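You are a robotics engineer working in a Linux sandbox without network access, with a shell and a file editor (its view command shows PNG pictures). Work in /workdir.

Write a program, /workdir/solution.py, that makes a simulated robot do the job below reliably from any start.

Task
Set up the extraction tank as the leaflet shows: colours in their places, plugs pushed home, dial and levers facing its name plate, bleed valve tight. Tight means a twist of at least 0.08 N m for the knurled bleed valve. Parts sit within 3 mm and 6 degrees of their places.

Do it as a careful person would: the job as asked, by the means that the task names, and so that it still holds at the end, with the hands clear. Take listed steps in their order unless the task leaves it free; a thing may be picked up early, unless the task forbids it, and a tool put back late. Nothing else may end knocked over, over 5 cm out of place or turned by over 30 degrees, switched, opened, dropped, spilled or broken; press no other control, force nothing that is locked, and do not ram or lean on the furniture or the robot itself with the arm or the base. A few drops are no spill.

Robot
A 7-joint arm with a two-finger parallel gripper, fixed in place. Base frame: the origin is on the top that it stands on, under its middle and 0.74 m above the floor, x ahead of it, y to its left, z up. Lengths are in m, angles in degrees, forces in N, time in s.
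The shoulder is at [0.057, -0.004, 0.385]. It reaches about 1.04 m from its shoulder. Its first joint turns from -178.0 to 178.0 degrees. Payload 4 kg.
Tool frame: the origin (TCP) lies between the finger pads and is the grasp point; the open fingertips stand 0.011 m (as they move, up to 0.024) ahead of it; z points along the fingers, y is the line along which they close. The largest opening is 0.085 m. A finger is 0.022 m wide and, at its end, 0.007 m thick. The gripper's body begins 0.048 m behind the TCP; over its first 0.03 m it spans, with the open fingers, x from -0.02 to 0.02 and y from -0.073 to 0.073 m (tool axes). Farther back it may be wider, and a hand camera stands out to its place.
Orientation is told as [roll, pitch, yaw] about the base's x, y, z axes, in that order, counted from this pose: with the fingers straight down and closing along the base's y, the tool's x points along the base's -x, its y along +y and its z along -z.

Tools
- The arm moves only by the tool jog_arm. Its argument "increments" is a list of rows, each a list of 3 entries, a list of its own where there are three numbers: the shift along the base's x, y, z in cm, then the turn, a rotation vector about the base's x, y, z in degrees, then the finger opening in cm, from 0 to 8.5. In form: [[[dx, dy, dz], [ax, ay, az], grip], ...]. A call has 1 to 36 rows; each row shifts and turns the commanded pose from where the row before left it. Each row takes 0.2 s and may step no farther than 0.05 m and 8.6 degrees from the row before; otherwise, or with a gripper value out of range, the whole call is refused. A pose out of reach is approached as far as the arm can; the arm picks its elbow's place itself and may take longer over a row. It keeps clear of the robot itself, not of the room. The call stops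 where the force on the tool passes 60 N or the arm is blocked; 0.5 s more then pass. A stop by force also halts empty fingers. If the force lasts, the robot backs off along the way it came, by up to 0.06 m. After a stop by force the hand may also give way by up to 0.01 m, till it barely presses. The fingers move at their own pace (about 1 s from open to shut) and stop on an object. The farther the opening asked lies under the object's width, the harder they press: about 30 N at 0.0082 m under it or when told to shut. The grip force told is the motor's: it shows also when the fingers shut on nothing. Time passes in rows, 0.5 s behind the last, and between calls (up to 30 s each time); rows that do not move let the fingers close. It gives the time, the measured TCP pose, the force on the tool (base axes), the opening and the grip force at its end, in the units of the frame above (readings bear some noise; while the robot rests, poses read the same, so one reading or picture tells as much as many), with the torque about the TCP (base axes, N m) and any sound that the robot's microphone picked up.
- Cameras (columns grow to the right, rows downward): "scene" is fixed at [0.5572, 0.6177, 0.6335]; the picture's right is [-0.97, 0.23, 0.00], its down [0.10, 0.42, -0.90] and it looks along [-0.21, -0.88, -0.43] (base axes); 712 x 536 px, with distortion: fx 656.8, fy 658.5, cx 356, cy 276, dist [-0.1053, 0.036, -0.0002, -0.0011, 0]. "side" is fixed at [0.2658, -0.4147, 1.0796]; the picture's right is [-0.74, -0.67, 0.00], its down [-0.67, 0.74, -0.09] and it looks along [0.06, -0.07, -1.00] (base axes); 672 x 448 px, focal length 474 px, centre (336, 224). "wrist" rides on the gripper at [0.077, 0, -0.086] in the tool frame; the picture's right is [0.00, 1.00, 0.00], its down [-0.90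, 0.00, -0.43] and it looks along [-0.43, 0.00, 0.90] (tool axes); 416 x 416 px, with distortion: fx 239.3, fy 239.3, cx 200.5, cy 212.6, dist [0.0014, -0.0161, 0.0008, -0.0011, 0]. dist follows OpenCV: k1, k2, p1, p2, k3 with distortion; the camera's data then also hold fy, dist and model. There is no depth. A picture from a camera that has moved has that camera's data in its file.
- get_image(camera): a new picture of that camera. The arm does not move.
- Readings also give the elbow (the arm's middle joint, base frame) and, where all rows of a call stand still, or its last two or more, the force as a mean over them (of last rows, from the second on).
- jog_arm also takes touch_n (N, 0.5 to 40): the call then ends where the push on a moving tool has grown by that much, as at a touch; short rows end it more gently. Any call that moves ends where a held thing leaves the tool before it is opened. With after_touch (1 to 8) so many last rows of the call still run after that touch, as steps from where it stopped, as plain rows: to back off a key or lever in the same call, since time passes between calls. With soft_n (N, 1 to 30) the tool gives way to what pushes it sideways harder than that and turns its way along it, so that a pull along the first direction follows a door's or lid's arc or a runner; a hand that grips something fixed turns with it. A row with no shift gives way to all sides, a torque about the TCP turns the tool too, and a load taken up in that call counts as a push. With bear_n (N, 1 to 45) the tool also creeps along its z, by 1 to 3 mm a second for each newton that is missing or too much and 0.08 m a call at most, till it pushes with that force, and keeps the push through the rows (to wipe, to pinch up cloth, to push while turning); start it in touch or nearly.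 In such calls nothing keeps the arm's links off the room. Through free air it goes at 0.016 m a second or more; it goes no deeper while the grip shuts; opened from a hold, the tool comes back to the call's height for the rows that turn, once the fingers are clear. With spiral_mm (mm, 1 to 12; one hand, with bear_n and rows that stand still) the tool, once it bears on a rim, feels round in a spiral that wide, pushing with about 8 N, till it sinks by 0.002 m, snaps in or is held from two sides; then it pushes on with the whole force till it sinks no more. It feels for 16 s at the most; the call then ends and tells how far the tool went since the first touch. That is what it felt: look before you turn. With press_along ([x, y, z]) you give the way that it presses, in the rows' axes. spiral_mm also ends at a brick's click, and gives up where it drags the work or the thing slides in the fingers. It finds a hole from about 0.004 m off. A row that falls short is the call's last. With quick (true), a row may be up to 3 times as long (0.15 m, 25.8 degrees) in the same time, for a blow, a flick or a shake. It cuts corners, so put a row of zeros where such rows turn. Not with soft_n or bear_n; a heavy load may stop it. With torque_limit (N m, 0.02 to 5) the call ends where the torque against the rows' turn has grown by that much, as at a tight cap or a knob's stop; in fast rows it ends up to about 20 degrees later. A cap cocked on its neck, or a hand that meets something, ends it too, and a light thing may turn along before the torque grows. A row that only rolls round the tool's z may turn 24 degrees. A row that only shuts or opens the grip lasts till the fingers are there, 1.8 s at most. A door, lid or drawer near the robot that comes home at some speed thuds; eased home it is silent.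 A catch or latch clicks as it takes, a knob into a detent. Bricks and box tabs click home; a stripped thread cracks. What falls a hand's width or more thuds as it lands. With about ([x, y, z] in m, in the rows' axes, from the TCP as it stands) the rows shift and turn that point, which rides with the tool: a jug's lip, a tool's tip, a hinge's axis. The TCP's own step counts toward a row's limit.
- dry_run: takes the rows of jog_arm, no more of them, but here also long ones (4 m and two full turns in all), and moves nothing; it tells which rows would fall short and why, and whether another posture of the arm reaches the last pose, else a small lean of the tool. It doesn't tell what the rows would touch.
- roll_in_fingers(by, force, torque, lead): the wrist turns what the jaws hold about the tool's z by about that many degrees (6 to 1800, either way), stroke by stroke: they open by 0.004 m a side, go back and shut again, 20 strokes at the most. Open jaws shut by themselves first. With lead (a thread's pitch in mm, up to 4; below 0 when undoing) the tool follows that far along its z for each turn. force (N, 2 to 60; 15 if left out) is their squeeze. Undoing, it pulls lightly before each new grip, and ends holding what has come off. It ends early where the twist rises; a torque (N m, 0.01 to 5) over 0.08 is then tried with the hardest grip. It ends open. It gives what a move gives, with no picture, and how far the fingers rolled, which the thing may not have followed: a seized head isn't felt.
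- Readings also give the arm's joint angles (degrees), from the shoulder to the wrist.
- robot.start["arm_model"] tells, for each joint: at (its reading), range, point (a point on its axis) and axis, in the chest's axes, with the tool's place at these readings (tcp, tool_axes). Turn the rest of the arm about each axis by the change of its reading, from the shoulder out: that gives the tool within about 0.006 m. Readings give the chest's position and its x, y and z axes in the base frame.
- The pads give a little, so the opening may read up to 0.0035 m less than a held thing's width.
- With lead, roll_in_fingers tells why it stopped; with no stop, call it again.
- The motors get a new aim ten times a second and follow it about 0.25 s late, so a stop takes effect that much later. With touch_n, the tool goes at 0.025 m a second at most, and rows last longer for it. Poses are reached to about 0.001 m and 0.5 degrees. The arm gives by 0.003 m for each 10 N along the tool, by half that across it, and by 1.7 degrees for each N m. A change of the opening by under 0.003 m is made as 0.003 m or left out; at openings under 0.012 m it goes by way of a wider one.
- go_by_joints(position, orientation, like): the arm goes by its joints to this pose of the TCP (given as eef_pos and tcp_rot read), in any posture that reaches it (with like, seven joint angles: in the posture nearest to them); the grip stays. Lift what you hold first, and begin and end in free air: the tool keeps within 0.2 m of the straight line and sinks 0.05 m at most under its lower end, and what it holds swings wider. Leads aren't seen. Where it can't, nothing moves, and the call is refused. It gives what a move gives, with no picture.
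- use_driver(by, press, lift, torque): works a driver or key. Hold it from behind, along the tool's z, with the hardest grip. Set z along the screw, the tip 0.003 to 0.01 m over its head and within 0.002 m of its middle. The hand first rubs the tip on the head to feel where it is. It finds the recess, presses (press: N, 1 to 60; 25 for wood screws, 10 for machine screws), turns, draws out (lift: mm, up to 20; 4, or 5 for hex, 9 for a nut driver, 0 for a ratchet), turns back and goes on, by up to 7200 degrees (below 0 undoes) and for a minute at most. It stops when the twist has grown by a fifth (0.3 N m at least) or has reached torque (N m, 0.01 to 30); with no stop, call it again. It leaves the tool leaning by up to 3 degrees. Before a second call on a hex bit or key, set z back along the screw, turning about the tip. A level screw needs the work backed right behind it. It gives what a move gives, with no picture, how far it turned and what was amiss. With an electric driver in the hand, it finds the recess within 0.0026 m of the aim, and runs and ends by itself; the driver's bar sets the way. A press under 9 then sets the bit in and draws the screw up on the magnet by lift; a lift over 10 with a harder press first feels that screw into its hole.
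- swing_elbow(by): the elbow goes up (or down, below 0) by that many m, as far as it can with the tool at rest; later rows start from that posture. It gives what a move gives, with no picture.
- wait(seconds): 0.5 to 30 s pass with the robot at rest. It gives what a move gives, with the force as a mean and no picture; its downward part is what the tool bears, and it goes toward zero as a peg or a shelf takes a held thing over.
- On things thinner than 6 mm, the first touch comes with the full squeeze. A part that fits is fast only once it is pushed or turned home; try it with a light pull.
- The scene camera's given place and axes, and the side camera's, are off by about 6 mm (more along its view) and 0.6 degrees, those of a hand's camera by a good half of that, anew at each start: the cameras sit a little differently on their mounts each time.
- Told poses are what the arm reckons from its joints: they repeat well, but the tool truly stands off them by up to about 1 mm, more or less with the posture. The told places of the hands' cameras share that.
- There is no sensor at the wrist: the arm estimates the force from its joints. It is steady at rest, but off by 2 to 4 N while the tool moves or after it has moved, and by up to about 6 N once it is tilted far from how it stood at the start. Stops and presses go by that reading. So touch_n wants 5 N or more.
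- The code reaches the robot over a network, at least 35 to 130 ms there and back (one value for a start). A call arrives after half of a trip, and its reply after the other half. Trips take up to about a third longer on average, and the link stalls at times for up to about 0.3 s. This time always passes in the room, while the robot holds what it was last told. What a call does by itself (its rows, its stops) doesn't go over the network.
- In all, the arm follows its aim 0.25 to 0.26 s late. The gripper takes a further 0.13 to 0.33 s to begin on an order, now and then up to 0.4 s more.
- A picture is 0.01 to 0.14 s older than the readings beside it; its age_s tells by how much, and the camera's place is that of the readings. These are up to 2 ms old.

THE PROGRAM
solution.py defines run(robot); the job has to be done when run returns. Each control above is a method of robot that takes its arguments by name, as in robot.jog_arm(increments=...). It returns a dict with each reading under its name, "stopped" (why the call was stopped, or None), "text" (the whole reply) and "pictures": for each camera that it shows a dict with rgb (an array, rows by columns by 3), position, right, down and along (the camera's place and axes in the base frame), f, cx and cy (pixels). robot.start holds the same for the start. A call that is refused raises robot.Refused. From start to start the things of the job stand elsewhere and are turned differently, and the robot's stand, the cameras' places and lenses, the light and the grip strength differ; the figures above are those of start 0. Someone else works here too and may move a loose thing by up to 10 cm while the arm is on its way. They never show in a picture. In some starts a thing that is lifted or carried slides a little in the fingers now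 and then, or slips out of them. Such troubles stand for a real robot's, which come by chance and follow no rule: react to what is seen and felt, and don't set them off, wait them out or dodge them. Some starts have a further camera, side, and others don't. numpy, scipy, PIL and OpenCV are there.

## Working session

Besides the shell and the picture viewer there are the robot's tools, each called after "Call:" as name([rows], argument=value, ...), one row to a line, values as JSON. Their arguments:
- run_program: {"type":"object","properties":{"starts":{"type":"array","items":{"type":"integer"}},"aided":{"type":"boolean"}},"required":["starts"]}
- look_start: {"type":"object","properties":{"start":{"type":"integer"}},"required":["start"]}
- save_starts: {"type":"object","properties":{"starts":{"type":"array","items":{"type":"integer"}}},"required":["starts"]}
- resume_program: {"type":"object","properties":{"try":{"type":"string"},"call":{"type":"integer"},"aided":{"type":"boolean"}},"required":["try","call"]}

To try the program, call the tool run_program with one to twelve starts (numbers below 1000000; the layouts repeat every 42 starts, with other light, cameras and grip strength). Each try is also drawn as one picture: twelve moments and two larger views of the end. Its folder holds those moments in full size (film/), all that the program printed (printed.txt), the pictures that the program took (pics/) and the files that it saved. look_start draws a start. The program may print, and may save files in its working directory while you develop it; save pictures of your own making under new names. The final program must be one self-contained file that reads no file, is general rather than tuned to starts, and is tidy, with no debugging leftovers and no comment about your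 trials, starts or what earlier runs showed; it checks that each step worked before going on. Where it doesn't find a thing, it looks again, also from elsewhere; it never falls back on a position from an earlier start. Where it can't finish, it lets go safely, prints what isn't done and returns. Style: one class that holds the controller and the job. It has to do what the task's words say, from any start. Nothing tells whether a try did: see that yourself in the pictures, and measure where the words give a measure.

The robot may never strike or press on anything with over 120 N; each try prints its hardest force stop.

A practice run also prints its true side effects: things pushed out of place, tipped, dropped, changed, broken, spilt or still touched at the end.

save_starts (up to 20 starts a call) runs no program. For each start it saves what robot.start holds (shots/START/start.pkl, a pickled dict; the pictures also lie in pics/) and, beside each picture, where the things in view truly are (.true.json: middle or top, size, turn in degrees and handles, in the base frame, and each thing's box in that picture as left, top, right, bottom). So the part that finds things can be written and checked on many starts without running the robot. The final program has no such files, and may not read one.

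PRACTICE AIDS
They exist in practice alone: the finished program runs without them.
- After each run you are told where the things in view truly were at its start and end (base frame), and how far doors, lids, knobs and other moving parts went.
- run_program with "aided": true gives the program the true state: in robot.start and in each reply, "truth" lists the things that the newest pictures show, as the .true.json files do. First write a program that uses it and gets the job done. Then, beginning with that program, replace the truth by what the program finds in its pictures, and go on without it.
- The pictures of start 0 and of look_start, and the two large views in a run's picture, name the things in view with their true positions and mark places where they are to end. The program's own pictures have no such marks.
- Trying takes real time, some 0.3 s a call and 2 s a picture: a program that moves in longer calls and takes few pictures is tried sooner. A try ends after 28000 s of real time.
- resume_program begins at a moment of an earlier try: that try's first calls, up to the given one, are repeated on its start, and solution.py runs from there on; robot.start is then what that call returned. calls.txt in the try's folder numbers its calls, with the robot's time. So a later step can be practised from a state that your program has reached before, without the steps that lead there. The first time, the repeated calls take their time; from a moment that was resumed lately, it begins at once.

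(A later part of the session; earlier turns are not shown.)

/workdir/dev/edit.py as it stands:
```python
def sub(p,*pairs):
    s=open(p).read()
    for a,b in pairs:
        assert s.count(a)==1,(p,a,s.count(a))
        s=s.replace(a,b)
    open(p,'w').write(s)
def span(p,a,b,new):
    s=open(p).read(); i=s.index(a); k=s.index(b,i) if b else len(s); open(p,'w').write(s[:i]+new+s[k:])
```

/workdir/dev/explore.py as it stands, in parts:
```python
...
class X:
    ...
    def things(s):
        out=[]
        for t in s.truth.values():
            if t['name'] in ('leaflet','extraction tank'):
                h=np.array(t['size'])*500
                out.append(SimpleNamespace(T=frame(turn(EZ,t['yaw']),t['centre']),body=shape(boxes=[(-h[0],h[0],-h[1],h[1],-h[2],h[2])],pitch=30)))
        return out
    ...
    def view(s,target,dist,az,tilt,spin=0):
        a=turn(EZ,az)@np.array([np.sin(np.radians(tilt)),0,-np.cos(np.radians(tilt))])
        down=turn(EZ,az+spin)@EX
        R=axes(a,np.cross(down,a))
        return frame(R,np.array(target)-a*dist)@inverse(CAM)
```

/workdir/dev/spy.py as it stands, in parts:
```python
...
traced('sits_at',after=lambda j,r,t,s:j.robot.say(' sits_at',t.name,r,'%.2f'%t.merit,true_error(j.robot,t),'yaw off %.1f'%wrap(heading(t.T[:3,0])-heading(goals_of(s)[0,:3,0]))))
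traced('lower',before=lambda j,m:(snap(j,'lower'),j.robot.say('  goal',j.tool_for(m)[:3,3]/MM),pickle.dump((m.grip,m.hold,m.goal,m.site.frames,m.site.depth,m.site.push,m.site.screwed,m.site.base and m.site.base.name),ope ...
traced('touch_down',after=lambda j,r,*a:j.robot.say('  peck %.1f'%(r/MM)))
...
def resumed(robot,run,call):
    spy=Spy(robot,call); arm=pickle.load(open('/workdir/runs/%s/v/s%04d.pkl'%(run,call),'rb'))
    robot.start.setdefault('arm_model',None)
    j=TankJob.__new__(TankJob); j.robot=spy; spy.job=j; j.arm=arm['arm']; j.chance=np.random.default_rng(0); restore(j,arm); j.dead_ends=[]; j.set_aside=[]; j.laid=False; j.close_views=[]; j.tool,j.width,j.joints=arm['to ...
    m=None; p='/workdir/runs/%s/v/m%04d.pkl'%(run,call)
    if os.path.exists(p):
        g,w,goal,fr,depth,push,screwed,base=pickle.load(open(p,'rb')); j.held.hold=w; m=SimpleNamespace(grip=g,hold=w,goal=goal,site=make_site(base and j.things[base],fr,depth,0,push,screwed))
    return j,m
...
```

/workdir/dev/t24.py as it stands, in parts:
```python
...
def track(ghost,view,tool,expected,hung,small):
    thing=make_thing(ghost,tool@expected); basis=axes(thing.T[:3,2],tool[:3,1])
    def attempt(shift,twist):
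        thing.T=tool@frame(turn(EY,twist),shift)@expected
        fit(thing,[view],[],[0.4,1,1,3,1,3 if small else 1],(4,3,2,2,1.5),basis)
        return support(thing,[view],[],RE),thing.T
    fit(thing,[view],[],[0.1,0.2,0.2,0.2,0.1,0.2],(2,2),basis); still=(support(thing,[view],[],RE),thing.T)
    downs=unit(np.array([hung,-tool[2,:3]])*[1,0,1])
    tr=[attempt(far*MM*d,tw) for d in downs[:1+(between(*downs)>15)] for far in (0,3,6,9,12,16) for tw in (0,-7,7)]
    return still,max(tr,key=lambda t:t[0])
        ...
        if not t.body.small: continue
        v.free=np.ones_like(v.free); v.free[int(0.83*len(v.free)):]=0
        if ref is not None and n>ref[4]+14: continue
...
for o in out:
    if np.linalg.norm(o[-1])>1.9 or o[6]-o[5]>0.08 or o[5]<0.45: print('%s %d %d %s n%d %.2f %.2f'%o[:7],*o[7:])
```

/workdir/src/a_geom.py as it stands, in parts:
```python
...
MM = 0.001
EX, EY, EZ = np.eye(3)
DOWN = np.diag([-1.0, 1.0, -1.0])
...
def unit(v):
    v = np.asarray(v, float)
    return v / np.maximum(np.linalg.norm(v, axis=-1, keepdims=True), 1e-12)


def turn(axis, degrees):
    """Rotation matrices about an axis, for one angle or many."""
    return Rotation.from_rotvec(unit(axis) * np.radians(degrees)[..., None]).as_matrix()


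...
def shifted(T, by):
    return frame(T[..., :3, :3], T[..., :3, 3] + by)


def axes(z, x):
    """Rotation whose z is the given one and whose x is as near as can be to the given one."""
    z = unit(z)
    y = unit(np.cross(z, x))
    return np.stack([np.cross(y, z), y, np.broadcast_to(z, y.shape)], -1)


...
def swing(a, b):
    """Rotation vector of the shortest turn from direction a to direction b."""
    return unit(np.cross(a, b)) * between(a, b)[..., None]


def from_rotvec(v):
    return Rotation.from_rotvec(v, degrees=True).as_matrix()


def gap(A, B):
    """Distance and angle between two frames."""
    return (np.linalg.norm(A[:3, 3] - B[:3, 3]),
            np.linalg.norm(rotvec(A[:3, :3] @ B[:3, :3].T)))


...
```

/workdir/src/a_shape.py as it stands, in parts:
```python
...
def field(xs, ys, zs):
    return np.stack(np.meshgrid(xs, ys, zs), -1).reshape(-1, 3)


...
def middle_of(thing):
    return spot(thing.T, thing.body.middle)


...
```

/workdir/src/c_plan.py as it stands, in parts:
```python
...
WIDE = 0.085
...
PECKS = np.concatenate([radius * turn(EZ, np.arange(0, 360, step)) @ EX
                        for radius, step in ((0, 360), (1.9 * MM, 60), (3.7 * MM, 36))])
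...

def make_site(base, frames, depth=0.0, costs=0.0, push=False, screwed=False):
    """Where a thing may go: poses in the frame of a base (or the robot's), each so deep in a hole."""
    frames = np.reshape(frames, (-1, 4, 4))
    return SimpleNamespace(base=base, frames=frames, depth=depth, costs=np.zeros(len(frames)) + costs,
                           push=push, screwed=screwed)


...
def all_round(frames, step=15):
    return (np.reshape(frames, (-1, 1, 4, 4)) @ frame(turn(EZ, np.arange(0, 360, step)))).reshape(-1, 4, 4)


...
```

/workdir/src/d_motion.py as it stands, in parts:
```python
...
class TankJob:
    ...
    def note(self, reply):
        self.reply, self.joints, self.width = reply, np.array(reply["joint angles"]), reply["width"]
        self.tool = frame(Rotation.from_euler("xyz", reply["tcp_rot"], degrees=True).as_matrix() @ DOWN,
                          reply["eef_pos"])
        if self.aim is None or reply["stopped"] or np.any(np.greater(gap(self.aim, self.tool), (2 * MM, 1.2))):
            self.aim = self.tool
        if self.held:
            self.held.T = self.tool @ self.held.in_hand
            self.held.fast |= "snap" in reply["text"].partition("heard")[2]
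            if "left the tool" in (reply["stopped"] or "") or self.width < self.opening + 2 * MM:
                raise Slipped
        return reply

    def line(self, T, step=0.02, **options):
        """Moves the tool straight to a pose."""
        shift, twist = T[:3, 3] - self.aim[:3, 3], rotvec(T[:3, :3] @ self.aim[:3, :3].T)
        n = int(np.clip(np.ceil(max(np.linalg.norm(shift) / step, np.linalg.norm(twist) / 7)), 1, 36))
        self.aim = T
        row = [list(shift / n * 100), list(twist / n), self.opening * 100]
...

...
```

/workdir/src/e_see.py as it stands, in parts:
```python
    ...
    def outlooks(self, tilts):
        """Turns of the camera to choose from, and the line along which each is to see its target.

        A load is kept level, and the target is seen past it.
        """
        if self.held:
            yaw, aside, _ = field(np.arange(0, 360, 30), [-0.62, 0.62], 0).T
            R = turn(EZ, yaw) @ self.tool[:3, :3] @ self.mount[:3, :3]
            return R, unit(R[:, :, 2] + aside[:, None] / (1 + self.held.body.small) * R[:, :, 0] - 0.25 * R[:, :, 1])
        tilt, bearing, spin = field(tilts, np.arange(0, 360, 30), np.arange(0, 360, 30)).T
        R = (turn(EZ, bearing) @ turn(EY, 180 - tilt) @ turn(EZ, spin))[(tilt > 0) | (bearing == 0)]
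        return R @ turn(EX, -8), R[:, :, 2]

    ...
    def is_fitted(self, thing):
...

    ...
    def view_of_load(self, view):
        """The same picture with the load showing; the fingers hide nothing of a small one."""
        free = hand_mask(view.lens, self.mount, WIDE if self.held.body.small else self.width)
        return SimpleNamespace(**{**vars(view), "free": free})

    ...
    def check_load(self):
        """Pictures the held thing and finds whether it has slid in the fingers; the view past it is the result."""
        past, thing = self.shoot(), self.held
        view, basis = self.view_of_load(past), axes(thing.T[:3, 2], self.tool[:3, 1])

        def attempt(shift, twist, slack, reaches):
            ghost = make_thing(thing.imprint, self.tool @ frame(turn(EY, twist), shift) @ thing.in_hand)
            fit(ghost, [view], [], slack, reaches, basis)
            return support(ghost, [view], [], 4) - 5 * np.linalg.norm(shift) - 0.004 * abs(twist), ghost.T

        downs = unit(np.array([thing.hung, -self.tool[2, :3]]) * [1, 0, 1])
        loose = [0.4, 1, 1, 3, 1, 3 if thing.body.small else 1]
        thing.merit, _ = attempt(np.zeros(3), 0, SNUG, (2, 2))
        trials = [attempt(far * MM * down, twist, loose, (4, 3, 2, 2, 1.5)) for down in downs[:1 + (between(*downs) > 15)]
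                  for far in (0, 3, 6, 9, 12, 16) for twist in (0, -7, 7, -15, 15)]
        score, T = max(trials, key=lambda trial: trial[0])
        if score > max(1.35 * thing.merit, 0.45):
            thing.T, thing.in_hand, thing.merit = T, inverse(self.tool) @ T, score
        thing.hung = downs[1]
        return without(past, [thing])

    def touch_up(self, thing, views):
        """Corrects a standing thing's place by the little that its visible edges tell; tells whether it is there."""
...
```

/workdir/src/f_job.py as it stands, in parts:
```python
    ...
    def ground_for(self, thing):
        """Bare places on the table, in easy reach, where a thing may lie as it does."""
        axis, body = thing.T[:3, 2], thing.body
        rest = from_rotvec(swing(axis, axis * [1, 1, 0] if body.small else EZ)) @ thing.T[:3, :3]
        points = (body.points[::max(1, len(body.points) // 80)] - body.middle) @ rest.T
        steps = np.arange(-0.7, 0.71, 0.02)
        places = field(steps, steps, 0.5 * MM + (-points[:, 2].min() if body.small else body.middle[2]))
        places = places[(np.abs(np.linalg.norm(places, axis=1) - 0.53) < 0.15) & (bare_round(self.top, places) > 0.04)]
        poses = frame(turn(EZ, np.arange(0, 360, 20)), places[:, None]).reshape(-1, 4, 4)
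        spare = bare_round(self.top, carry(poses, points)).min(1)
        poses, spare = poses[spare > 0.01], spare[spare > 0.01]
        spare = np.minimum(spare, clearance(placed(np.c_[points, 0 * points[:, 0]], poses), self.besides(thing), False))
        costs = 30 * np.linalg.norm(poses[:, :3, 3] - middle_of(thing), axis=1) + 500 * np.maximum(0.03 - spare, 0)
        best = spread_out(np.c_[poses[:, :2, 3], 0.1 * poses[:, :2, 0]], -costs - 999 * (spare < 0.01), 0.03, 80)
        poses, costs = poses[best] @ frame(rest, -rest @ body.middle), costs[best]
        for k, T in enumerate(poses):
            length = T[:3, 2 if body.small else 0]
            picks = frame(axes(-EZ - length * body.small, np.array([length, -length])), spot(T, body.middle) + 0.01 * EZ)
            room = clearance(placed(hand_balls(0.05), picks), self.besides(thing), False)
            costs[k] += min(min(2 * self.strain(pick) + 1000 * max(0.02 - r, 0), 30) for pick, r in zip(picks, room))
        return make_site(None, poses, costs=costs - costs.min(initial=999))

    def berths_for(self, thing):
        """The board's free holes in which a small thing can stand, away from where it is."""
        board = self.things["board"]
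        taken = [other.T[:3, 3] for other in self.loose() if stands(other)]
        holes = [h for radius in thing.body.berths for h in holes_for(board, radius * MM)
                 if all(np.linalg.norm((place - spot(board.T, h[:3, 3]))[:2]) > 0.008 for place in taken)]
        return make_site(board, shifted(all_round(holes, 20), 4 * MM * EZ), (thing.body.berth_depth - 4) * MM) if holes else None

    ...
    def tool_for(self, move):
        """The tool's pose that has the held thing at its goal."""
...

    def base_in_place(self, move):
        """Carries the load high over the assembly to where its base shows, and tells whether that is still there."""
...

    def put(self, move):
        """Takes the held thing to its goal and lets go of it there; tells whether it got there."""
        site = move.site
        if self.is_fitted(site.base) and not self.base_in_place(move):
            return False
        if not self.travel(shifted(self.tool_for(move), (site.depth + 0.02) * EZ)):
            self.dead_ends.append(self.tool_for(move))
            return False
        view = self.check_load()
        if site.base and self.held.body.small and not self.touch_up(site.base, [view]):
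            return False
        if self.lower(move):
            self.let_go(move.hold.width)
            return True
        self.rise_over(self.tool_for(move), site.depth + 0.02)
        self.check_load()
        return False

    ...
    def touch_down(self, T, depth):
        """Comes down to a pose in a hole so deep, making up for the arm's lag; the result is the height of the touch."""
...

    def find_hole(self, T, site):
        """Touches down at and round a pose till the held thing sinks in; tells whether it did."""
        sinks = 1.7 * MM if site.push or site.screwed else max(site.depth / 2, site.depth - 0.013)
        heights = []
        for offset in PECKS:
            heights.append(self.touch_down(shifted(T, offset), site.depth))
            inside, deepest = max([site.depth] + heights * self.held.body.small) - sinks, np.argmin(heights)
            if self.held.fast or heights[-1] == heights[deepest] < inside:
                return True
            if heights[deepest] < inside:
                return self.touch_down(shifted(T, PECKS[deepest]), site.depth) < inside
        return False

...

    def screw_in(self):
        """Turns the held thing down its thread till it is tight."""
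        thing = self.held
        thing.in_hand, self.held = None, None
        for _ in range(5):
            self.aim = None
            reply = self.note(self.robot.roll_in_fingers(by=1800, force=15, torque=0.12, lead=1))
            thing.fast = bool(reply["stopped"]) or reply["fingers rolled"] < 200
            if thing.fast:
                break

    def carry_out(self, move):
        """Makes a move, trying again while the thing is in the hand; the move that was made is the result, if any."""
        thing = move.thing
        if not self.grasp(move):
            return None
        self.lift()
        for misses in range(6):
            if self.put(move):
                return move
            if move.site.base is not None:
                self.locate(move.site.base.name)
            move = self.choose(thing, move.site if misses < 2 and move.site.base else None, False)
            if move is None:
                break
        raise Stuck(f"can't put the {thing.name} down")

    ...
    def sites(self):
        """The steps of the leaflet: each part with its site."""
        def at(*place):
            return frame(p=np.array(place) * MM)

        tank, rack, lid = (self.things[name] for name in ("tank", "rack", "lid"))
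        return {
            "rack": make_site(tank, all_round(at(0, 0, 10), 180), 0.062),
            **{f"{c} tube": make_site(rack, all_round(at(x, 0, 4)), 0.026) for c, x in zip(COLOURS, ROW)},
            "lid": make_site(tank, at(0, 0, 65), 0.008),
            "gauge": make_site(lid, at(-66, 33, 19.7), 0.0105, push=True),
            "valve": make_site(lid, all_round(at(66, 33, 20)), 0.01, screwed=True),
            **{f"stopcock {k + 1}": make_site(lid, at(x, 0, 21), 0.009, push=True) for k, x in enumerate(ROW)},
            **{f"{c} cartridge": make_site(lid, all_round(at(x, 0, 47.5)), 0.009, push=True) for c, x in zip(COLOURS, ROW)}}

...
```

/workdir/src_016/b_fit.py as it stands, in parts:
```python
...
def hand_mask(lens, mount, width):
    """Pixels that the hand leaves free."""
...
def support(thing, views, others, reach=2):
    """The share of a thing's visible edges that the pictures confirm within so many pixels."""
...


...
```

View /workdir/viz/a.png

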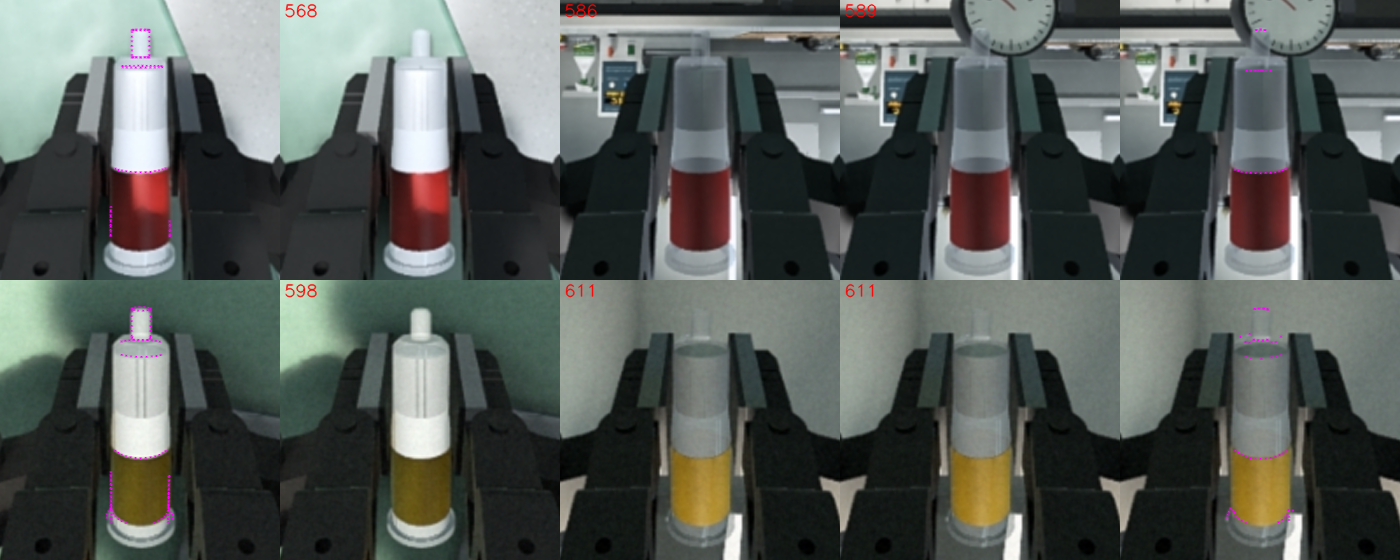

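```bash
cd /workdir && cat > /tmp/e1.py <<'EOF'
exec(open('/workdir/dev/edit.py').read())
E,F,D,P='/workdir/src/e_see.py','/workdir/src/f_job.py','/workdir/src/d_motion.py','/workdir/src/c_plan.py'
sub(E,('''        free = hand_mask(view.lens, self.mount, WIDE if self.held.body.small else self.width)
''','''        free = np.ones_like(view.free) if self.held.body.small else hand_mask(view.lens, self.mount, self.width)
'''),
('''        view, basis = self.view_of_load(past), axes(thing.T[:3, 2], self.tool[:3, 1])
''','''        view, basis = self.view_of_load(past), axes(middle_of(thing) - past.T[:3, 3], self.tool[:3, 1])
'''),
('''        loose = [0.4, 1, 1, 3, 1, 3 if thing.body.small else 1]
''','''        loose = [0.4, 1, 0.2 if thing.body.small else 1, 3, 1, 1]
'''),
('''        A load is kept level, and the target is seen past it.
        """
        if self.held:
            yaw, aside, _ = field(np.arange(0, 360, 30), [-0.62, 0.62], 0).T
            R = turn(EZ, yaw) @ self.tool[:3, :3] @ self.mount[:3, :3]
''','''        The target is seen past a load, and a large load is kept level.
        """
        if self.held:
            yaw, aside, _ = field(np.arange(0, 360, 30), [-0.62, 0.62], 0).T
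            R = self.tool[:3, :3] @ self.mount[:3, :3]
            down = swing(R[:, 2], -EZ) * self.held.body.small
            R = turn(EZ, yaw) @ from_rotvec(unit(down) * max(np.linalg.norm(down) - 25, 0)) @ R
'''))
sub(D,('''        if self.aim is None or reply["stopped"] or np.any(np.greater(gap(self.aim, self.tool), (2 * MM, 1.2))):
''','''        self.force = reply["wrist_force"][2]
        if self.aim is None or reply["stopped"] or self.force < 6 and np.any(np.greater(gap(self.aim, self.tool), (2 * MM, 1.2))):
'''))
span(F,'    def find_hole(self','    def screw_in','''    def push_home(self):
        """Pushes the held plug down in stages, keeping the hand on its line; tells whether it snapped in."""
        start = self.tool
        for _ in range(7):
            if self.held.fast or self.force > 33:
                break
            self.line(shifted(self.aim, (start - self.tool)[:3, 3] * [1, 1, 0] - 5 * MM * EZ), 2 * MM)
        self.line(self.tool, 6 * MM)
        return self.held.fast

    def find_hole(self, T, site):
        """Touches down at and round a pose till the held thing sinks in, and a plug goes home; tells whether it did."""
        heights, rim = [], site.depth
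        for offset in PECKS:
            heights.append(self.touch_down(shifted(T, offset), site.depth))
            inside, deepest = max([rim] + heights * self.held.body.small) - site.sinks, np.argmin(heights)
            if heights[deepest] < min(inside, heights[-1]):
                heights[deepest] = self.touch_down(shifted(T, PECKS[deepest]), site.depth)
            if self.held.fast or heights[deepest] < inside:
                if not site.push or self.push_home():
                    return True
                rim = heights[deepest]
                heights = [min(height, rim) for height in heights]
        return False

    def lower(self, move):
        """Lowers the held thing into its place by feel, and makes it fast there; tells whether that worked."""
        site, T = move.site, self.tool_for(move)
        if site.base is None:
            if self.touch_down(T, 0) > 3 * MM:
                self.line(shifted(T, -2 * MM * EZ), 2 * MM, touch_n=8)
        elif not self.find_hole(T, site):
            return False
        if site.screwed:
            self.screw_in()
        return True

''')
sub(F,('''    def put(self, move):
        """Takes the held thing to its goal and lets go of it there; tells whether it got there."""
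        site = move.site
        if self.is_fitted(site.base) and not self.base_in_place(move):
''','''    def put(self, move, wary=False):
        """Takes the held thing to its goal and lets go of it there; tells whether it got there.

        If wary, it turns back where the goal's base doesn't show in its place.
        """
        site = move.site
        if self.is_fitted(site.base) and not self.base_in_place(move) and wary:
'''),('''not self.touch_up(site.base, [view]):''','''not self.touch_up(site.base, [view]) and wary:'''),
('''            if self.put(move):
                return move''','''            if self.put(move, wary=not misses):
                return move'''),
('''move.site if misses < 2 and move.site.base else None''','''move.site if misses < 3 and move.site.base else None'''),
('''        rest = from_rotvec(swing(axis, axis * [1, 1, 0] if body.small else EZ)) @ thing.T[:3, :3]
''','''        rest = from_rotvec(swing(axis, axis * [1, 1, 0] if body.small else EZ)) @ thing.T[:3, :3]
        if thing is self.held and body.small:
            rests = turn(EY, np.arange(-45, 46, 5)) @ DOWN @ thing.in_hand[:3, :3]
            rest = rests[np.abs(rests[:, 2, 2]).argmin()]
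'''),
('''make_site(board, shifted(all_round(holes, 20), 4 * MM * EZ), (thing.body.berth_depth - 4) * MM) if holes else None''','''make_site(board, shifted(all_round(holes, 20), 4 * MM * EZ), depth, depth / 2) if holes else None'''),
('''        board = self.things["board"]
        taken =''','''        board, depth = self.things["board"], (thing.body.berth_depth - 4) * MM
        taken ='''),
('180), 0.062)','180), 0.062, 0.049)'),('4)), 0.026)','4)), 0.026, 0.013)'),('65), 0.008)','65), 0.008, 0.004)'),
('0.0105, push','0.0105, 0.004, push'),('0.01, screwed','0.01, 0.0035, screwed'),('21), 0.009, push','21), 0.009, 0.0018, push'),('47.5)), 0.009, push','47.5)), 0.009, 0.0026, push'))
sub(P,('''def make_site(base, frames, depth=0.0, costs=0.0, push=False, screwed=False):
    """Where a thing may go: poses in the frame of a base (or the robot's), each so deep in a hole."""''','''def make_site(base, frames, depth=0.0, sinks=0.0, costs=0.0, push=False, screwed=False):
    """Where a thing may go: poses in the frame of a base (or the robot's), each so deep in a hole.

    A thing that has found the hole sinks below its rim by more than sinks under a light touch.
    """'''),('depth=depth, costs','depth=depth, sinks=sinks, costs'))
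sub('/workdir/dev/spy.py',('m.site.depth,m.site.push','(m.site.depth,m.site.sinks),m.site.push'),('fr,depth,0,push','fr,*depth,0,push'),('j.laid=False;','j.laid=False; j.force=0;'))
s=open('/workdir/dev/t24.py').read()
s=s.replace("basis=axes(thing.T[:3,2],tool[:3,1])","basis=axes(middle_of(thing)-view.T[:3,3],tool[:3,1])").replace("[0.4,1,1,3,1,3 if small else 1]","[0.4,1,0.2,3,1,1]").replace("; v.free[int(0.83*len(v.free)):]=0","")
s=s.replace("return support(thing,[view],[],RE),thing.T","return support(thing,[view],[],RE)-5*np.linalg.norm(shift)-0.004*abs(twist),thing.T").replace("for tw in (0,-7,7)","for tw in (0,-7,7,-15,15)").replace("o[6]-o[5]>0.08 or o[5]<0.45","o[6]/o[5]>1.15 or o[5]<0.45")
open('/workdir/dev/t24.py','w').write(s)
EOF
python /tmp/e1.py; dev/mk.sh; OMP_NUM_THREADS=1 python dev/t24.py | sed 's/start//; s/  */ /g'
```

```text
203
012_2 211 216 red tube n99 0.75 0.77 [-2. -0.1 1.7] [-0. -0.8 -0.1] [-0.2 -2. -0.2]
012_2 260 263 yellow tube n96 0.65 0.76 [-3. -0.1 5.3] [ 0.1 -1.8 0.1] [ 0.9 -0.1 -0.1]
012_27 671 675 red cartridge n121 0.72 0.75 [-0.3 -0. -0.1] [ 0. -0.7 0. ] [ 0.9 -1. 1.4]
013_27 150 153 blue tube n104 0.21 0.44 [0.6 0. 3.2] [ 0.2 -0.7 -0. ] [-12.2 0.5 -7.2]
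013_27 248 258 gauge n40 0.71 0.74 [-0.1 -0.2 -0.3] [-0.1 -0.7 -0.3] [-1.8 0.5 0.9]
013_27 248 262 gauge n40 0.48 0.67 [-0.6 0.2 2.5] [ 0.1 -0.7 -0.2] [-2.6 0.4 3.4]
013_27 351 355 stopcock 1 n67 0.69 0.69 [ 0.2 -0. -0.1] [-0.1 0.9 0.3] [ 1.9 -0.4 0.3]
013_27 600 604 yellow cartridge n39 0.35 0.47 [-11.7 -0.2 13.1] [-0.2 2.5 0.2] [-0.4 0.7 -0.4]
013_27 600 609 yellow cartridge n39 0.21 0.43 [-5.3 -1. 5.2] [-0.8 2.3 0.8] [-7.5 0.4 -0.8]
013_27 600 612 yellow cartridge n39 0.25 0.50 [1. 0.4 1.1] [ 0.4 9.2 -0.4] [-6.7 -0.1 -0.5]
013_27 600 614 yellow cartridge n39 0.31 0.38 [ 0.1 -0.1 0.9] [ 0.1 0.9 -0.1] [-7.5 0.8 -0.4]
016_0 197 200 gauge n38 0.16 0.70 [0.5 0.1 3.3] [ 0.1 -0.1 -0.5] [ 0.3 -1.3 4.1]
016_0 197 203 gauge n38 0.12 0.71 [0.5 0.1 3.4] [ 0.1 0.3 -0.5] [ 1. -1.6 3.6]
016_0 289 292 stopcock 1 n55 0.76 0.76 [ 0.1 -0.1 -0. ] [-0.1 -0.3 0. ] [ 1.9 -1.2 0.4]
016_22 375 387 stopcock 1 n54 0.42 0.68 [-0.4 0. 1.9] [0.1 6.6 0. ] [ 1. -0.2 -0.1]
016_22 520 524 stopcock 3 n68 0.50 0.58 [ 2.4 -0. -0.8] [-0.2 5.6 -0.2] [-0.1 0.2 -0.5]
016_22 669 681 blue cartridge n94 0.47 0.67 [-1. 0.1 3. ] [0.3 0.2 0.3] [-0.6 -0.4 -1.4]
023_0 537 542 red cartridge n126 0.79 0.79 [-0. 0. 0.] [0. 0. 0.] [-1. -1.8 0.3]
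```

Call:
run_program(starts=[1,5,8,13,17,21,27,34,36,3], aided=true)

```text
start 1: the program ran to its end; ended at 136 s after 53 calls; force stops 0; side effects: none; picture: runs/024_start1/film.png
truly, at the start (base frame, m): extraction tank middle [0.595, 0.358, 0.036], turned -116.0 degrees; white tube rack middle [0.858, 0.382, 0.021], turned 174.0 degrees; teal tank lid middle [0.89, 0.222, 0.021], turned 82.0 degrees; red collection tube middle [0.263, 0.383, 0.025], turned 17.0 degrees; yellow collection tube middle [0.332, 0.215, 0.031], turned -179.0 degrees; blue collection tube middle [0.259, 0.317, 0.025], turned 26.0 degrees; vacuum gauge middle [0.427, 0.434, 0.014], turned -106.0 degrees; knurled bleed valve middle [0.339, 0.385, 0.024], turned -179.0 degrees; white stopcock middle [0.362, 0.175, 0.008], turned -77.0 degrees; red sorbent cartridge middle [0.298, 0.148, 0.012], turned -160.0 degrees; white stopcock middle [0.38, 0.32, 0.029], turned 1.0 degrees; yellow sorbent cartridge middle [0.438, 0.097, 0.01], turned -83.0 degrees; white stopcock middle [0.275, 0.239, 0.006], turned 128.0 degrees; blue sorbent cartridge middle [0.381, 0.272, 0.047], turned -179.0 degrees; cartridge board middle [0.38, 0.3, 0.012], turned -179.0 degrees; leaflet middle [0.538, -0.021, 0.133], turned 178.0 degrees
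truly, at the end (base frame, m): extraction tank middle [0.595, 0.358, 0.036], turned -116.0 degrees; white tube rack middle [0.621, 0.18, 0.015], turned 174.0 degrees; teal tank lid middle [0.89, 0.222, 0.021], turned 82.0 degrees; red collection tube middle [0.263, 0.383, 0.025], turned 17.0 degrees; yellow collection tube middle [0.332, 0.215, 0.031], turned -179.0 degrees; blue collection tube middle [0.259, 0.317, 0.025], turned 26.0 degrees; vacuum gauge middle [0.427, 0.434, 0.014], turned -106.0 degrees; knurled bleed valve middle [0.339, 0.385, 0.024], turned -179.0 degrees; white stopcock middle [0.362, 0.175, 0.008], turned -77.0 degrees; red sorbent cartridge middle [0.298, 0.148, 0.012], turned -160.0 degrees; white stopcock middle [0.38, 0.32, 0.029], turned 1.0 degrees; yellow sorbent cartridge middle [0.438, 0.097, 0.01], turned -83.0 degrees; white stopcock middle [0.275, 0.239, 0.006], turned 128.0 degrees; blue sorbent cartridge middle [0.381, 0.272, 0.047], turned -179.0 degrees; leaflet middle [0.538, -0.021, 0.133], turned 178.0 degrees; lid board middle [0.829, 0.321, 0.003], turned -179.0 degrees
TypeError: <lambda>() got an unexpected keyword argument 'wary'

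start 5: the program ran to its end; ended at 124 s after 40 calls; force stops 0; side effects: ex rack is still touched; picture: runs/024_start5/film.png
truly, at the start (base frame, m): extraction tank middle [0.737, -0.154, 0.036], turned 45.0 degrees; white tube rack middle [0.945, -0.354, 0.021], turned -40.0 degrees; teal tank lid middle [0.799, -0.392, 0.021], turned 131.0 degrees; red collection tube middle [0.453, -0.071, 0.031], turned 135.0 degrees; yellow collection tube middle [0.418, -0.099, 0.025], turned -142.0 degrees; blue collection tube middle [0.446, -0.152, 0.025], turned 59.0 degrees; vacuum gauge middle [0.631, 0.066, 0.013], turned 28.0 degrees; knurled bleed valve middle [0.544, 0.078, 0.024], turned 135.0 degrees; white stopcock middle [0.377, -0.009, 0.008], turned 170.0 degrees; red sorbent cartridge middle [0.35, -0.065, 0.012], turned 165.0 degrees; white stopcock middle [0.512, 0.13, 0.007], turned -172.0 degrees; yellow sorbent cartridge middle [0.528, -0.066, 0.047], turned 135.0 degrees; white stopcock middle [0.407, 0.028, 0.006], turned -124.0 degrees; blue sorbent cartridge middle [0.44, 0.104, 0.01], turned -45.0 degrees; cartridge board middle [0.513, -0.01, 0.012], turned 135.0 degrees; leaflet middle [0.451, -0.381, 0.133], turned 134.0 degrees
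truly, at the end (base frame, m): extraction tank middle [0.737, -0.154, 0.036], turned 45.0 degrees; white tube rack middle [0.946, -0.355, 0.144], turned -40.0 degrees; teal tank lid middle [0.799, -0.392, 0.021], turned 131.0 degrees; red collection tube middle [0.453, -0.071, 0.031], turned 135.0 degrees; yellow collection tube middle [0.418, -0.099, 0.025], turned -142.0 degrees; blue collection tube middle [0.446, -0.152, 0.025], turned 59.0 degrees; vacuum gauge middle [0.631, 0.066, 0.013], turned 28.0 degrees; knurled bleed valve middle [0.544, 0.078, 0.024], turned 135.0 degrees; white stopcock middle [0.377, -0.009, 0.008], turned 170.0 degrees; red sorbent cartridge middle [0.35, -0.065, 0.012], turned 165.0 degrees; white stopcock middle [0.512, 0.13, 0.007], turned -172.0 degrees; yellow sorbent cartridge middle [0.528, -0.066, 0.047], turned 135.0 degrees; white stopcock middle [0.407, 0.028, 0.006], turned -124.0 degrees; blue sorbent cartridge middle [0.44, 0.104, 0.01], turned -45.0 degrees; lid board middle [0.841, -0.357, 0.003], turned 131.0 degrees; manifold y valve middle [0.988, -0.679, 0.045], turned -45.0 degrees
TypeError: <lambda>() got an unexpected keyword argument 'wary'

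start 8: the program ran to its end; ended at 162 s after 56 calls; force stops 0; side effects: none; picture: runs/024_start8/film.png
truly, at the start (base frame, m): extraction tank middle [0.666, -0.164, 0.036], turned -15.0 degrees; white tube rack middle [0.896, -0.294, 0.021], turned 143.0 degrees; teal tank lid middle [0.797, -0.39, 0.021], turned 146.0 degrees; red collection tube middle [0.456, 0.101, 0.009], turned -136.0 degrees; yellow collection tube middle [0.353, -0.061, 0.025], turned -137.0 degrees; blue collection tube middle [0.488, -0.106, 0.031], turned 135.0 degrees; vacuum gauge middle [0.643, 0.054, 0.013], turned 41.0 degrees; knurled bleed valve middle [0.544, 0.078, 0.024], turned 135.0 degrees; white stopcock middle [0.594, 0.102, 0.006], turned -125.0 degrees; red sorbent cartridge middle [0.368, 0.013, 0.01], turned 174.0 degrees; white stopcock middle [0.412, -0.096, 0.011], turned -155.0 degrees; yellow sorbent cartridge middle [0.47, -0.05, 0.046], turned -16.0 degrees; white stopcock middle [0.507, 0.116, 0.007], turned -140.0 degrees; blue sorbent cartridge middle [0.439, -0.138, 0.01], turned -128.0 degrees; cartridge board middle [0.513, -0.01, 0.012], turned 135.0 degrees
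truly, at the end (base frame, m): extraction tank middle [0.666, -0.164, 0.036], turned -15.0 degrees; white tube rack middle [0.381, 0.28, 0.015], turned 143.0 degrees; teal tank lid middle [0.797, -0.39, 0.021], turned 146.0 degrees; red collection tube middle [0.456, 0.101, 0.009], turned -136.0 degrees; yellow collection tube middle [0.353, -0.061, 0.025], turned -137.0 degrees; blue collection tube middle [0.488, -0.106, 0.031], turned 135.0 degrees; vacuum gauge middle [0.643, 0.054, 0.013], turned 41.0 degrees; knurled bleed valve middle [0.544, 0.078, 0.024], turned 135.0 degrees; white stopcock middle [0.594, 0.102, 0.006], turned -125.0 degrees; red sorbent cartridge middle [0.368, 0.013, 0.01], turned 174.0 degrees; white stopcock middle [0.412, -0.096, 0.011], turned -155.0 degrees; yellow sorbent cartridge middle [0.47, -0.05, 0.046], turned -16.0 degrees; white stopcock middle [0.507, 0.116, 0.007], turned -140.0 degrees; blue sorbent cartridge middle [0.439, -0.138, 0.01], turned -128.0 degrees; cartridge board middle [0.513, -0.01, 0.012], turned 135.0 degrees
TypeError: <lambda>() got an unexpected keyword argument 'wary'

start 13: the program ran to its end; ended at 156 s after 71 calls; force stops 0; side effects: none; picture: runs/024_start13/film.png
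truly, at the start (base frame, m): extraction tank middle [0.746, -0.139, 0.036], turned 56.0 degrees; white tube rack middle [0.933, -0.348, 0.021], turned -50.0 degrees; teal tank lid middle [0.794, -0.385, 0.021], turned 139.0 degrees; red collection tube middle [0.446, -0.154, 0.025], turned 176.0 degrees; yellow collection tube middle [0.417, -0.035, 0.031], turned 135.0 degrees; blue collection tube middle [0.406, -0.088, 0.025], turned -48.0 degrees; vacuum gauge middle [0.634, 0.069, 0.013], turned -119.0 degrees; knurled bleed valve middle [0.544, 0.078, 0.024], turned 135.0 degrees; white stopcock middle [0.358, -0.018, 0.006], turned 50.0 degrees; red sorbent cartridge middle [0.431, 0.096, 0.01], turned -49.0 degrees; white stopcock middle [0.526, 0.003, 0.029], turned -45.0 degrees; yellow sorbent cartridge middle [0.511, -0.091, 0.046], turned 108.0 degrees; white stopcock middle [0.492, 0.1, 0.01], turned -171.0 degrees; blue sorbent cartridge middle [0.408, 0.045, 0.012], turned -155.0 degrees
truly, at the end (base frame, m): extraction tank middle [0.746, -0.139, 0.036], turned 56.0 degrees; white tube rack middle [0.599, -0.28, 0.015], turned -11.0 degrees; teal tank lid middle [0.794, -0.385, 0.021], turned 139.0 degrees; red collection tube middle [0.446, -0.154, 0.025], turned 176.0 degrees; yellow collection tube middle [0.417, -0.035, 0.031], turned 135.0 degrees; blue collection tube middle [0.406, -0.088, 0.025], turned -48.0 degrees; vacuum gauge middle [0.634, 0.069, 0.013], turned -119.0 degrees; knurled bleed valve middle [0.544, 0.078, 0.024], turned 135.0 degrees; white stopcock middle [0.358, -0.018, 0.006], turned 50.0 degrees; red sorbent cartridge middle [0.431, 0.096, 0.01], turned -49.0 degrees; white stopcock middle [0.526, 0.003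, 0.029], turned -45.0 degrees; yellow sorbent cartridge middle [0.511, -0.091, 0.046], turned 108.0 degrees; white stopcock middle [0.492, 0.1, 0.01], turned -171.0 degrees; blue sorbent cartridge middle [0.408, 0.045, 0.012], turned -155.0 degrees; leaflet middle [0.386, -0.376, 0.133], turned 152.0 degrees; cartridge board middle [0.513, -0.01, 0.012], turned 135.0 degrees
TypeError: <lambda>() got an unexpected keyword argument 'wary'

start 17: the program ran to its end; ended at 223 s after 88 calls; force stops 0; side effects: none; picture: runs/024_start17/film.png
truly, at the start (base frame, m): extraction tank middle [0.689, -0.145, 0.036], turned -23.0 degrees; white tube rack middle [0.927, -0.296, 0.021], turned 99.0 degrees; teal tank lid middle [0.812, -0.395, 0.021], turned 126.0 degrees; red collection tube middle [0.546, 0.164, 0.009], turned -14.0 degrees; yellow collection tube middle [0.371, 0.02, 0.009], turned 36.0 degrees; blue collection tube middle [0.488, -0.106, 0.031], turned 135.0 degrees; vacuum gauge middle [0.601, 0.021, 0.043], turned 135.0 degrees; knurled bleed valve middle [0.544, 0.078, 0.024], turned 135.0 degrees; white stopcock middle [0.471, 0.11, 0.006], turned 123.0 degrees; red sorbent cartridge middle [0.417, -0.107, 0.014], turned -173.0 degrees; white stopcock middle [0.446, 0.081, 0.006], turned 83.0 degrees; yellow sorbent cartridge middle [0.65, 0.051, 0.01], turned 36.0 degrees; white stopcock middle [0.442, -0.156, 0.006], turned 154.0 degrees; blue sorbent cartridge middle [0.361, -0.049, 0.014], turned 144.0 degrees; cartridge board middle [0.513, -0.01, 0.012], turned 135.0 degrees; leaflet middle [0.369, -0.342, 0.133], turned 141.0 degrees
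truly, at the end (base frame, m): extraction tank middle [0.689, -0.145, 0.036], turned -23.0 degrees; white tube rack middle [0.6, -0.28, 0.015], turned 126.0 degrees; teal tank lid middle [0.804, -0.401, 0.021], turned 127.0 degrees; red collection tube middle [0.546, 0.164, 0.009], turned -14.0 degrees; yellow collection tube middle [0.371, 0.02, 0.009], turned 36.0 degrees; blue collection tube middle [0.488, -0.106, 0.031], turned 135.0 degrees; vacuum gauge middle [0.601, 0.021, 0.043], turned 135.0 degrees; knurled bleed valve middle [0.544, 0.078, 0.024], turned 135.0 degrees; white stopcock middle [0.471, 0.11, 0.006], turned 123.0 degrees; red sorbent cartridge middle [0.417, -0.107, 0.014], turned -173.0 degrees; white stopcock middle [0.446, 0.081, 0.006], turned 83.0 degrees; yellow sorbent cartridge middle [0.65, 0.051, 0.01], turned 36.0 degrees; white stopcock middle [0.442, -0.156, 0.006], turned 154.0 degrees; blue sorbent cartridge middle [0.361, -0.049, 0.014], turned 144.0 degrees; leaflet middle [0.369, -0.342, 0.133], turned 141.0 degrees; cartridge board middle [0.513, -0.01, 0.012], turned 135.0 degrees
TypeError: <lambda>() got an unexpected keyword argument 'wary'

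start 21: the program ran to its end; ended at 154 s after 50 calls; force stops 0; side effects: none; picture: runs/024_start21/film.png
truly, at the start (base frame, m): extraction tank middle [0.564, -0.223, 0.036], turned 167.0 degrees; white tube rack middle [0.805, -0.319, 0.021], turned 133.0 degrees; teal tank lid middle [0.718, -0.401, 0.021], turned 133.0 degrees; red collection tube middle [0.346, -0.106, 0.031], turned 135.0 degrees; yellow collection tube middle [0.261, -0.111, 0.009], turned 136.0 degrees; blue collection tube middle [0.382, -0.141, 0.031], turned 135.0 degrees; vacuum gauge middle [0.551, 0.025, 0.017], turned -129.0 degrees; knurled bleed valve middle [0.438, 0.043, 0.024], turned 135.0 degrees; white stopcock middle [0.326, -0.148, 0.009], turned -95.0 degrees; red sorbent cartridge middle [0.297, 0.006, 0.012], turned 106.0 degrees; white stopcock middle [0.385, -0.071, 0.029], turned -17.0 degrees; yellow sorbent cartridge middle [0.215, -0.017, 0.01], turned 120.0 degrees; white stopcock middle [0.401, 0.085, 0.008], turned 102.0 degrees; blue sorbent cartridge middle [0.335, -0.184, 0.01], turned 157.0 degrees
truly, at the end (base frame, m): extraction tank middle [0.564, -0.223, 0.036], turned 167.0 degrees; white tube rack middle [0.54, -0.4, 0.015], turned 113.0 degrees; teal tank lid middle [0.718, -0.401, 0.021], turned 133.0 degrees; red collection tube middle [0.346, -0.106, 0.031], turned 135.0 degrees; yellow collection tube middle [0.261, -0.111, 0.009], turned 136.0 degrees; blue collection tube middle [0.382, -0.141, 0.031], turned 135.0 degrees; vacuum gauge middle [0.551, 0.025, 0.017], turned -129.0 degrees; knurled bleed valve middle [0.438, 0.043, 0.024], turned 135.0 degrees; white stopcock middle [0.326, -0.148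, 0.009], turned -95.0 degrees; red sorbent cartridge middle [0.297, 0.006, 0.012], turned 106.0 degrees; white stopcock middle [0.385, -0.071, 0.029], turned -17.0 degrees; yellow sorbent cartridge middle [0.215, -0.017, 0.01], turned 120.0 degrees; white stopcock middle [0.401, 0.085, 0.008], turned 102.0 degrees; blue sorbent cartridge middle [0.335, -0.184, 0.01], turned 157.0 degrees; leaflet middle [0.33, -0.437, 0.133], turned 128.0 degrees; lid board middle [0.758, -0.364, 0.003], turned 133.0 degrees
TypeError: <lambda>() got an unexpected keyword argument 'wary'

start 27: the program ran to its end; ended at 168 s after 53 calls; force stops 0; side effects: none; picture: runs/024_start27/film.png
truly, at the start (base frame, m): extraction tank middle [0.599, 0.251, 0.036], turned -175.0 degrees; white tube rack middle [0.835, 0.38, 0.021], turned 178.0 degrees; teal tank lid middle [0.893, 0.267, 0.021], turned 177.0 degrees; red collection tube middle [0.273, 0.176, 0.025], turned -104.0 degrees; yellow collection tube middle [0.36, 0.155, 0.025], turned 94.0 degrees; blue collection tube middle [0.275, 0.24, 0.025], turned -41.0 degrees; vacuum gauge middle [0.41, 0.39, 0.043], turned -180.0 degrees; knurled bleed valve middle [0.33, 0.39, 0.024], turned 180.0 degrees; white stopcock middle [0.275, 0.4, 0.008], turned 141.0 degrees; red sorbent cartridge middle [0.338, 0.247, 0.046], turned 94.0 degrees; white stopcock middle [0.37, 0.324, 0.029], turned 0.0 degrees; yellow sorbent cartridge middle [0.42, 0.277, 0.047], turned 180.0 degrees; white stopcock middle [0.265, 0.298, 0.006], turned 161.0 degrees; blue sorbent cartridge middle [0.407, 0.168, 0.013], turned -56.0 degrees; cartridge board middle [0.37, 0.305, 0.012], turned -180.0 degrees
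truly, at the end (base frame, m): extraction tank middle [0.599, 0.251, 0.036], turned -175.0 degrees; white tube rack middle [0.66, 0.1, 0.015], turned 158.0 degrees; teal tank lid middle [0.893, 0.267, 0.021], turned 177.0 degrees; red collection tube middle [0.273, 0.176, 0.025], turned -104.0 degrees; yellow collection tube middle [0.36, 0.155, 0.025], turned 94.0 degrees; blue collection tube middle [0.275, 0.24, 0.025], turned -41.0 degrees; vacuum gauge middle [0.41, 0.39, 0.043], turned -180.0 degrees; knurled bleed valve middle [0.33, 0.39, 0.024], turned 180.0 degrees; white stopcock middle [0.275, 0.4, 0.008], turned 141.0 degrees; red sorbent cartridge middle [0.338, 0.247, 0.046], turned 94.0 degrees; white stopcock middle [0.37, 0.324, 0.029], turned 0.0 degrees; yellow sorbent cartridge middle [0.42, 0.277, 0.047], turned 180.0 degrees; white stopcock middle [0.265, 0.298, 0.006], turned 161.0 degrees; blue sorbent cartridge middle [0.407, 0.168, 0.013], turned -56.0 degrees; leaflet middle [0.552, -0.077, 0.133], turned 175.0 degrees; lid board middle [0.833, 0.315, 0.003], turned 178.0 degrees
TypeError: <lambda>() got an unexpected keyword argument 'wary'

start 34: the program ran to its end; ended at 289 s after 110 calls; force stops 0; side effects: none; picture: runs/024_start34/film.png
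truly, at the start (base frame, m): extraction tank middle [0.511, -0.195, 0.036], turned 30.0 degrees; white tube rack middle [0.818, -0.356, 0.021], turned 44.0 degrees; teal tank lid middle [0.698, -0.47, 0.021], turned 128.0 degrees; red collection tube middle [0.348, -0.106, 0.031], turned 135.0 degrees; yellow collection tube middle [0.237, -0.091, 0.025], turned 94.0 degrees; blue collection tube middle [0.383, -0.141, 0.031], turned 135.0 degrees; vacuum gauge middle [0.296, -0.146, 0.011], turned 153.0 degrees; knurled bleed valve middle [0.44, 0.042, 0.024], turned 135.0 degrees; white stopcock middle [0.457, -0.068, 0.029], turned -45.0 degrees; red sorbent cartridge middle [0.412, 0.105, 0.01], turned 99.0 degrees; white stopcock middle [0.52, 0.038, 0.006], turned 23.0 degrees; yellow sorbent cartridge middle [0.423, -0.101, 0.047], turned 135.0 degrees; white stopcock middle [0.333, -0.18, 0.006], turned -178.0 degrees; blue sorbent cartridge middle [0.245, 0.056, 0.01], turned 133.0 degrees; leaflet middle [0.364, -0.406, 0.133], turned 135.0 degrees
truly, at the end (base frame, m): extraction tank middle [0.506, -0.249, 0.036], turned 31.0 degrees; white tube rack middle [0.66, -0.142, 0.015], turned -58.0 degrees; teal tank lid middle [0.698, -0.47, 0.021], turned 128.0 degrees; red collection tube middle [0.348, -0.106, 0.031], turned 135.0 degrees; yellow collection tube middle [0.237, -0.091, 0.025], turned 94.0 degrees; blue collection tube middle [0.383, -0.141, 0.031], turned 135.0 degrees; vacuum gauge middle [0.296, -0.146, 0.011], turned 153.0 degrees; knurled bleed valve middle [0.44, 0.042, 0.024], turned 135.0 degrees; white stopcock middle [0.457, -0.068, 0.029], turned -45.0 degrees; red sorbent cartridge middle [0.412, 0.105, 0.01], turned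 99.0 degrees; white stopcock middle [0.52, 0.038, 0.006], turned 23.0 degrees; yellow sorbent cartridge middle [0.423, -0.101, 0.047], turned 135.0 degrees; white stopcock middle [0.333, -0.18, 0.006], turned -178.0 degrees; blue sorbent cartridge middle [0.245, 0.056, 0.01], turned 133.0 degrees; cartridge board middle [0.408, -0.046, 0.012], turned 135.0 degrees; lid board middle [0.724, -0.388, 0.003], turned 129.0 degrees
TypeError: <lambda>() got an unexpected keyword argument 'wary'

start 36: the program ran to its end; ended at 143 s after 55 calls; force stops 0; side effects: none; picture: runs/024_start36/film.png
truly, at the start (base frame, m): extraction tank middle [0.644, -0.21, 0.036], turned -41.0 degrees; white tube rack middle [0.842, -0.396, 0.021], turned 160.0 degrees; teal tank lid middle [0.731, -0.496, 0.021], turned 139.0 degrees; red collection tube middle [0.28, -0.13, 0.025], turned 92.0 degrees; yellow collection tube middle [0.3, -0.086, 0.025], turned 25.0 degrees; blue collection tube middle [0.417, -0.177, 0.031], turned 135.0 degrees; vacuum gauge middle [0.551, -0.004, 0.014], turned -151.0 degrees; knurled bleed valve middle [0.474, 0.007, 0.024], turned 135.0 degrees; white stopcock middle [0.346, -0.178, 0.006], turned 64.0 degrees; red sorbent cartridge middle [0.387, -0.066, 0.047], turned 135.0 degrees; white stopcock middle [0.456, -0.068, 0.029], turned -45.0 degrees; yellow sorbent cartridge middle [0.446, 0.07, 0.012], turned 98.0 degrees; white stopcock middle [0.41, 0.016, 0.008], turned 111.0 degrees; blue sorbent cartridge middle [0.301, 0.028, 0.01], turned 141.0 degrees
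truly, at the end (base frame, m): extraction tank middle [0.644, -0.21, 0.036], turned -41.0 degrees; white tube rack middle [0.561, -0.359, 0.015], turned 180.0 degrees; teal tank lid middle [0.731, -0.496, 0.021], turned 139.0 degrees; red collection tube middle [0.28, -0.13, 0.025], turned 92.0 degrees; yellow collection tube middle [0.3, -0.086, 0.025], turned 25.0 degrees; blue collection tube middle [0.417, -0.177, 0.031], turned 135.0 degrees; vacuum gauge middle [0.551, -0.004, 0.014], turned -151.0 degrees; knurled bleed valve middle [0.474, 0.007, 0.024], turned 135.0 degrees; white stopcock middle [0.346, -0.178, 0.006], turned 64.0 degrees; red sorbent cartridge middle [0.387, -0.066, 0.047], turned 135.0 degrees; white stopcock middle [0.456, -0.068, 0.029], turned -45.0 degrees; yellow sorbent cartridge middle [0.446, 0.07, 0.012], turned 98.0 degrees; white stopcock middle [0.41, 0.016, 0.008], turned 111.0 degrees; blue sorbent cartridge middle [0.301, 0.028, 0.01], turned 141.0 degrees; lid board middle [0.767, -0.454, 0.003], turned 139.0 degrees; leaflet middle [0.294, -0.447, 0.133], turned 150.0 degrees
TypeError: <lambda>() got an unexpected keyword argument 'wary'

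start 3: the program ran to its end; ended at 164 s after 75 calls; force stops 0; side effects: none; picture: runs/024_start3/film.png
truly, at the start (base frame, m): extraction tank middle [0.646, -0.218, 0.036], turned 44.0 degrees; white tube rack middle [0.87, -0.332, 0.021], turned -170.0 degrees; teal tank lid middle [0.755, -0.433, 0.021], turned 147.0 degrees; red collection tube middle [0.337, -0.027, 0.009], turned -136.0 degrees; yellow collection tube middle [0.317, -0.07, 0.025], turned 96.0 degrees; blue collection tube middle [0.412, 0.039, 0.025], turned -149.0 degrees; vacuum gauge middle [0.566, -0.014, 0.043], turned 135.0 degrees; knurled bleed valve middle [0.509, 0.043, 0.024], turned 135.0 degrees; white stopcock middle [0.526, -0.067, 0.029], turned -45.0 degrees; red sorbent cartridge middle [0.366, 0.009, 0.01], turned 143.0 degrees; white stopcock middle [0.491, -0.032, 0.029], turned -45.0 degrees; yellow sorbent cartridge middle [0.492, 0.109, 0.014], turned -176.0 degrees; white stopcock middle [0.439, 0.068, 0.006], turned -121.0 degrees; blue sorbent cartridge middle [0.375, -0.152, 0.01], turned 107.0 degrees; cartridge board middle [0.477, -0.046, 0.012], turned 135.0 degrees; leaflet middle [0.342, -0.437, 0.133], turned 148.0 degrees
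truly, at the end (base frame, m): extraction tank middle [0.646, -0.218, 0.036], turned 44.0 degrees; white tube rack middle [0.54, -0.361, 0.015], turned 150.0 degrees; teal tank lid middle [0.755, -0.433, 0.021], turned 147.0 degrees; red collection tube middle [0.337, -0.027, 0.009], turned -136.0 degrees; yellow collection tube middle [0.317, -0.07, 0.025], turned 96.0 degrees; blue collection tube middle [0.412, 0.039, 0.025], turned -149.0 degrees; vacuum gauge middle [0.566, -0.014, 0.043], turned 135.0 degrees; knurled bleed valve middle [0.509, 0.043, 0.024], turned 135.0 degrees; white stopcock middle [0.526, -0.067, 0.029], turned -45.0 degrees; red sorbent cartridge middle [0.366, 0.009, 0.01], turned 143.0 degrees; white stopcock middle [0.491, -0.032, 0.029], turned -45.0 degrees; yellow sorbent cartridge middle [0.492, 0.109, 0.014], turned -176.0 degrees; white stopcock middle [0.439, 0.068, 0.006], turned -121.0 degrees; blue sorbent cartridge middle [0.375, -0.152, 0.01], turned 107.0 degrees; leaflet middle [0.342, -0.437, 0.133], turned 148.0 degrees; lid board middle [0.785, -0.387, 0.003], turned 147.0 degrees
TypeError: <lambda>() got an unexpected keyword argument 'wary'
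```

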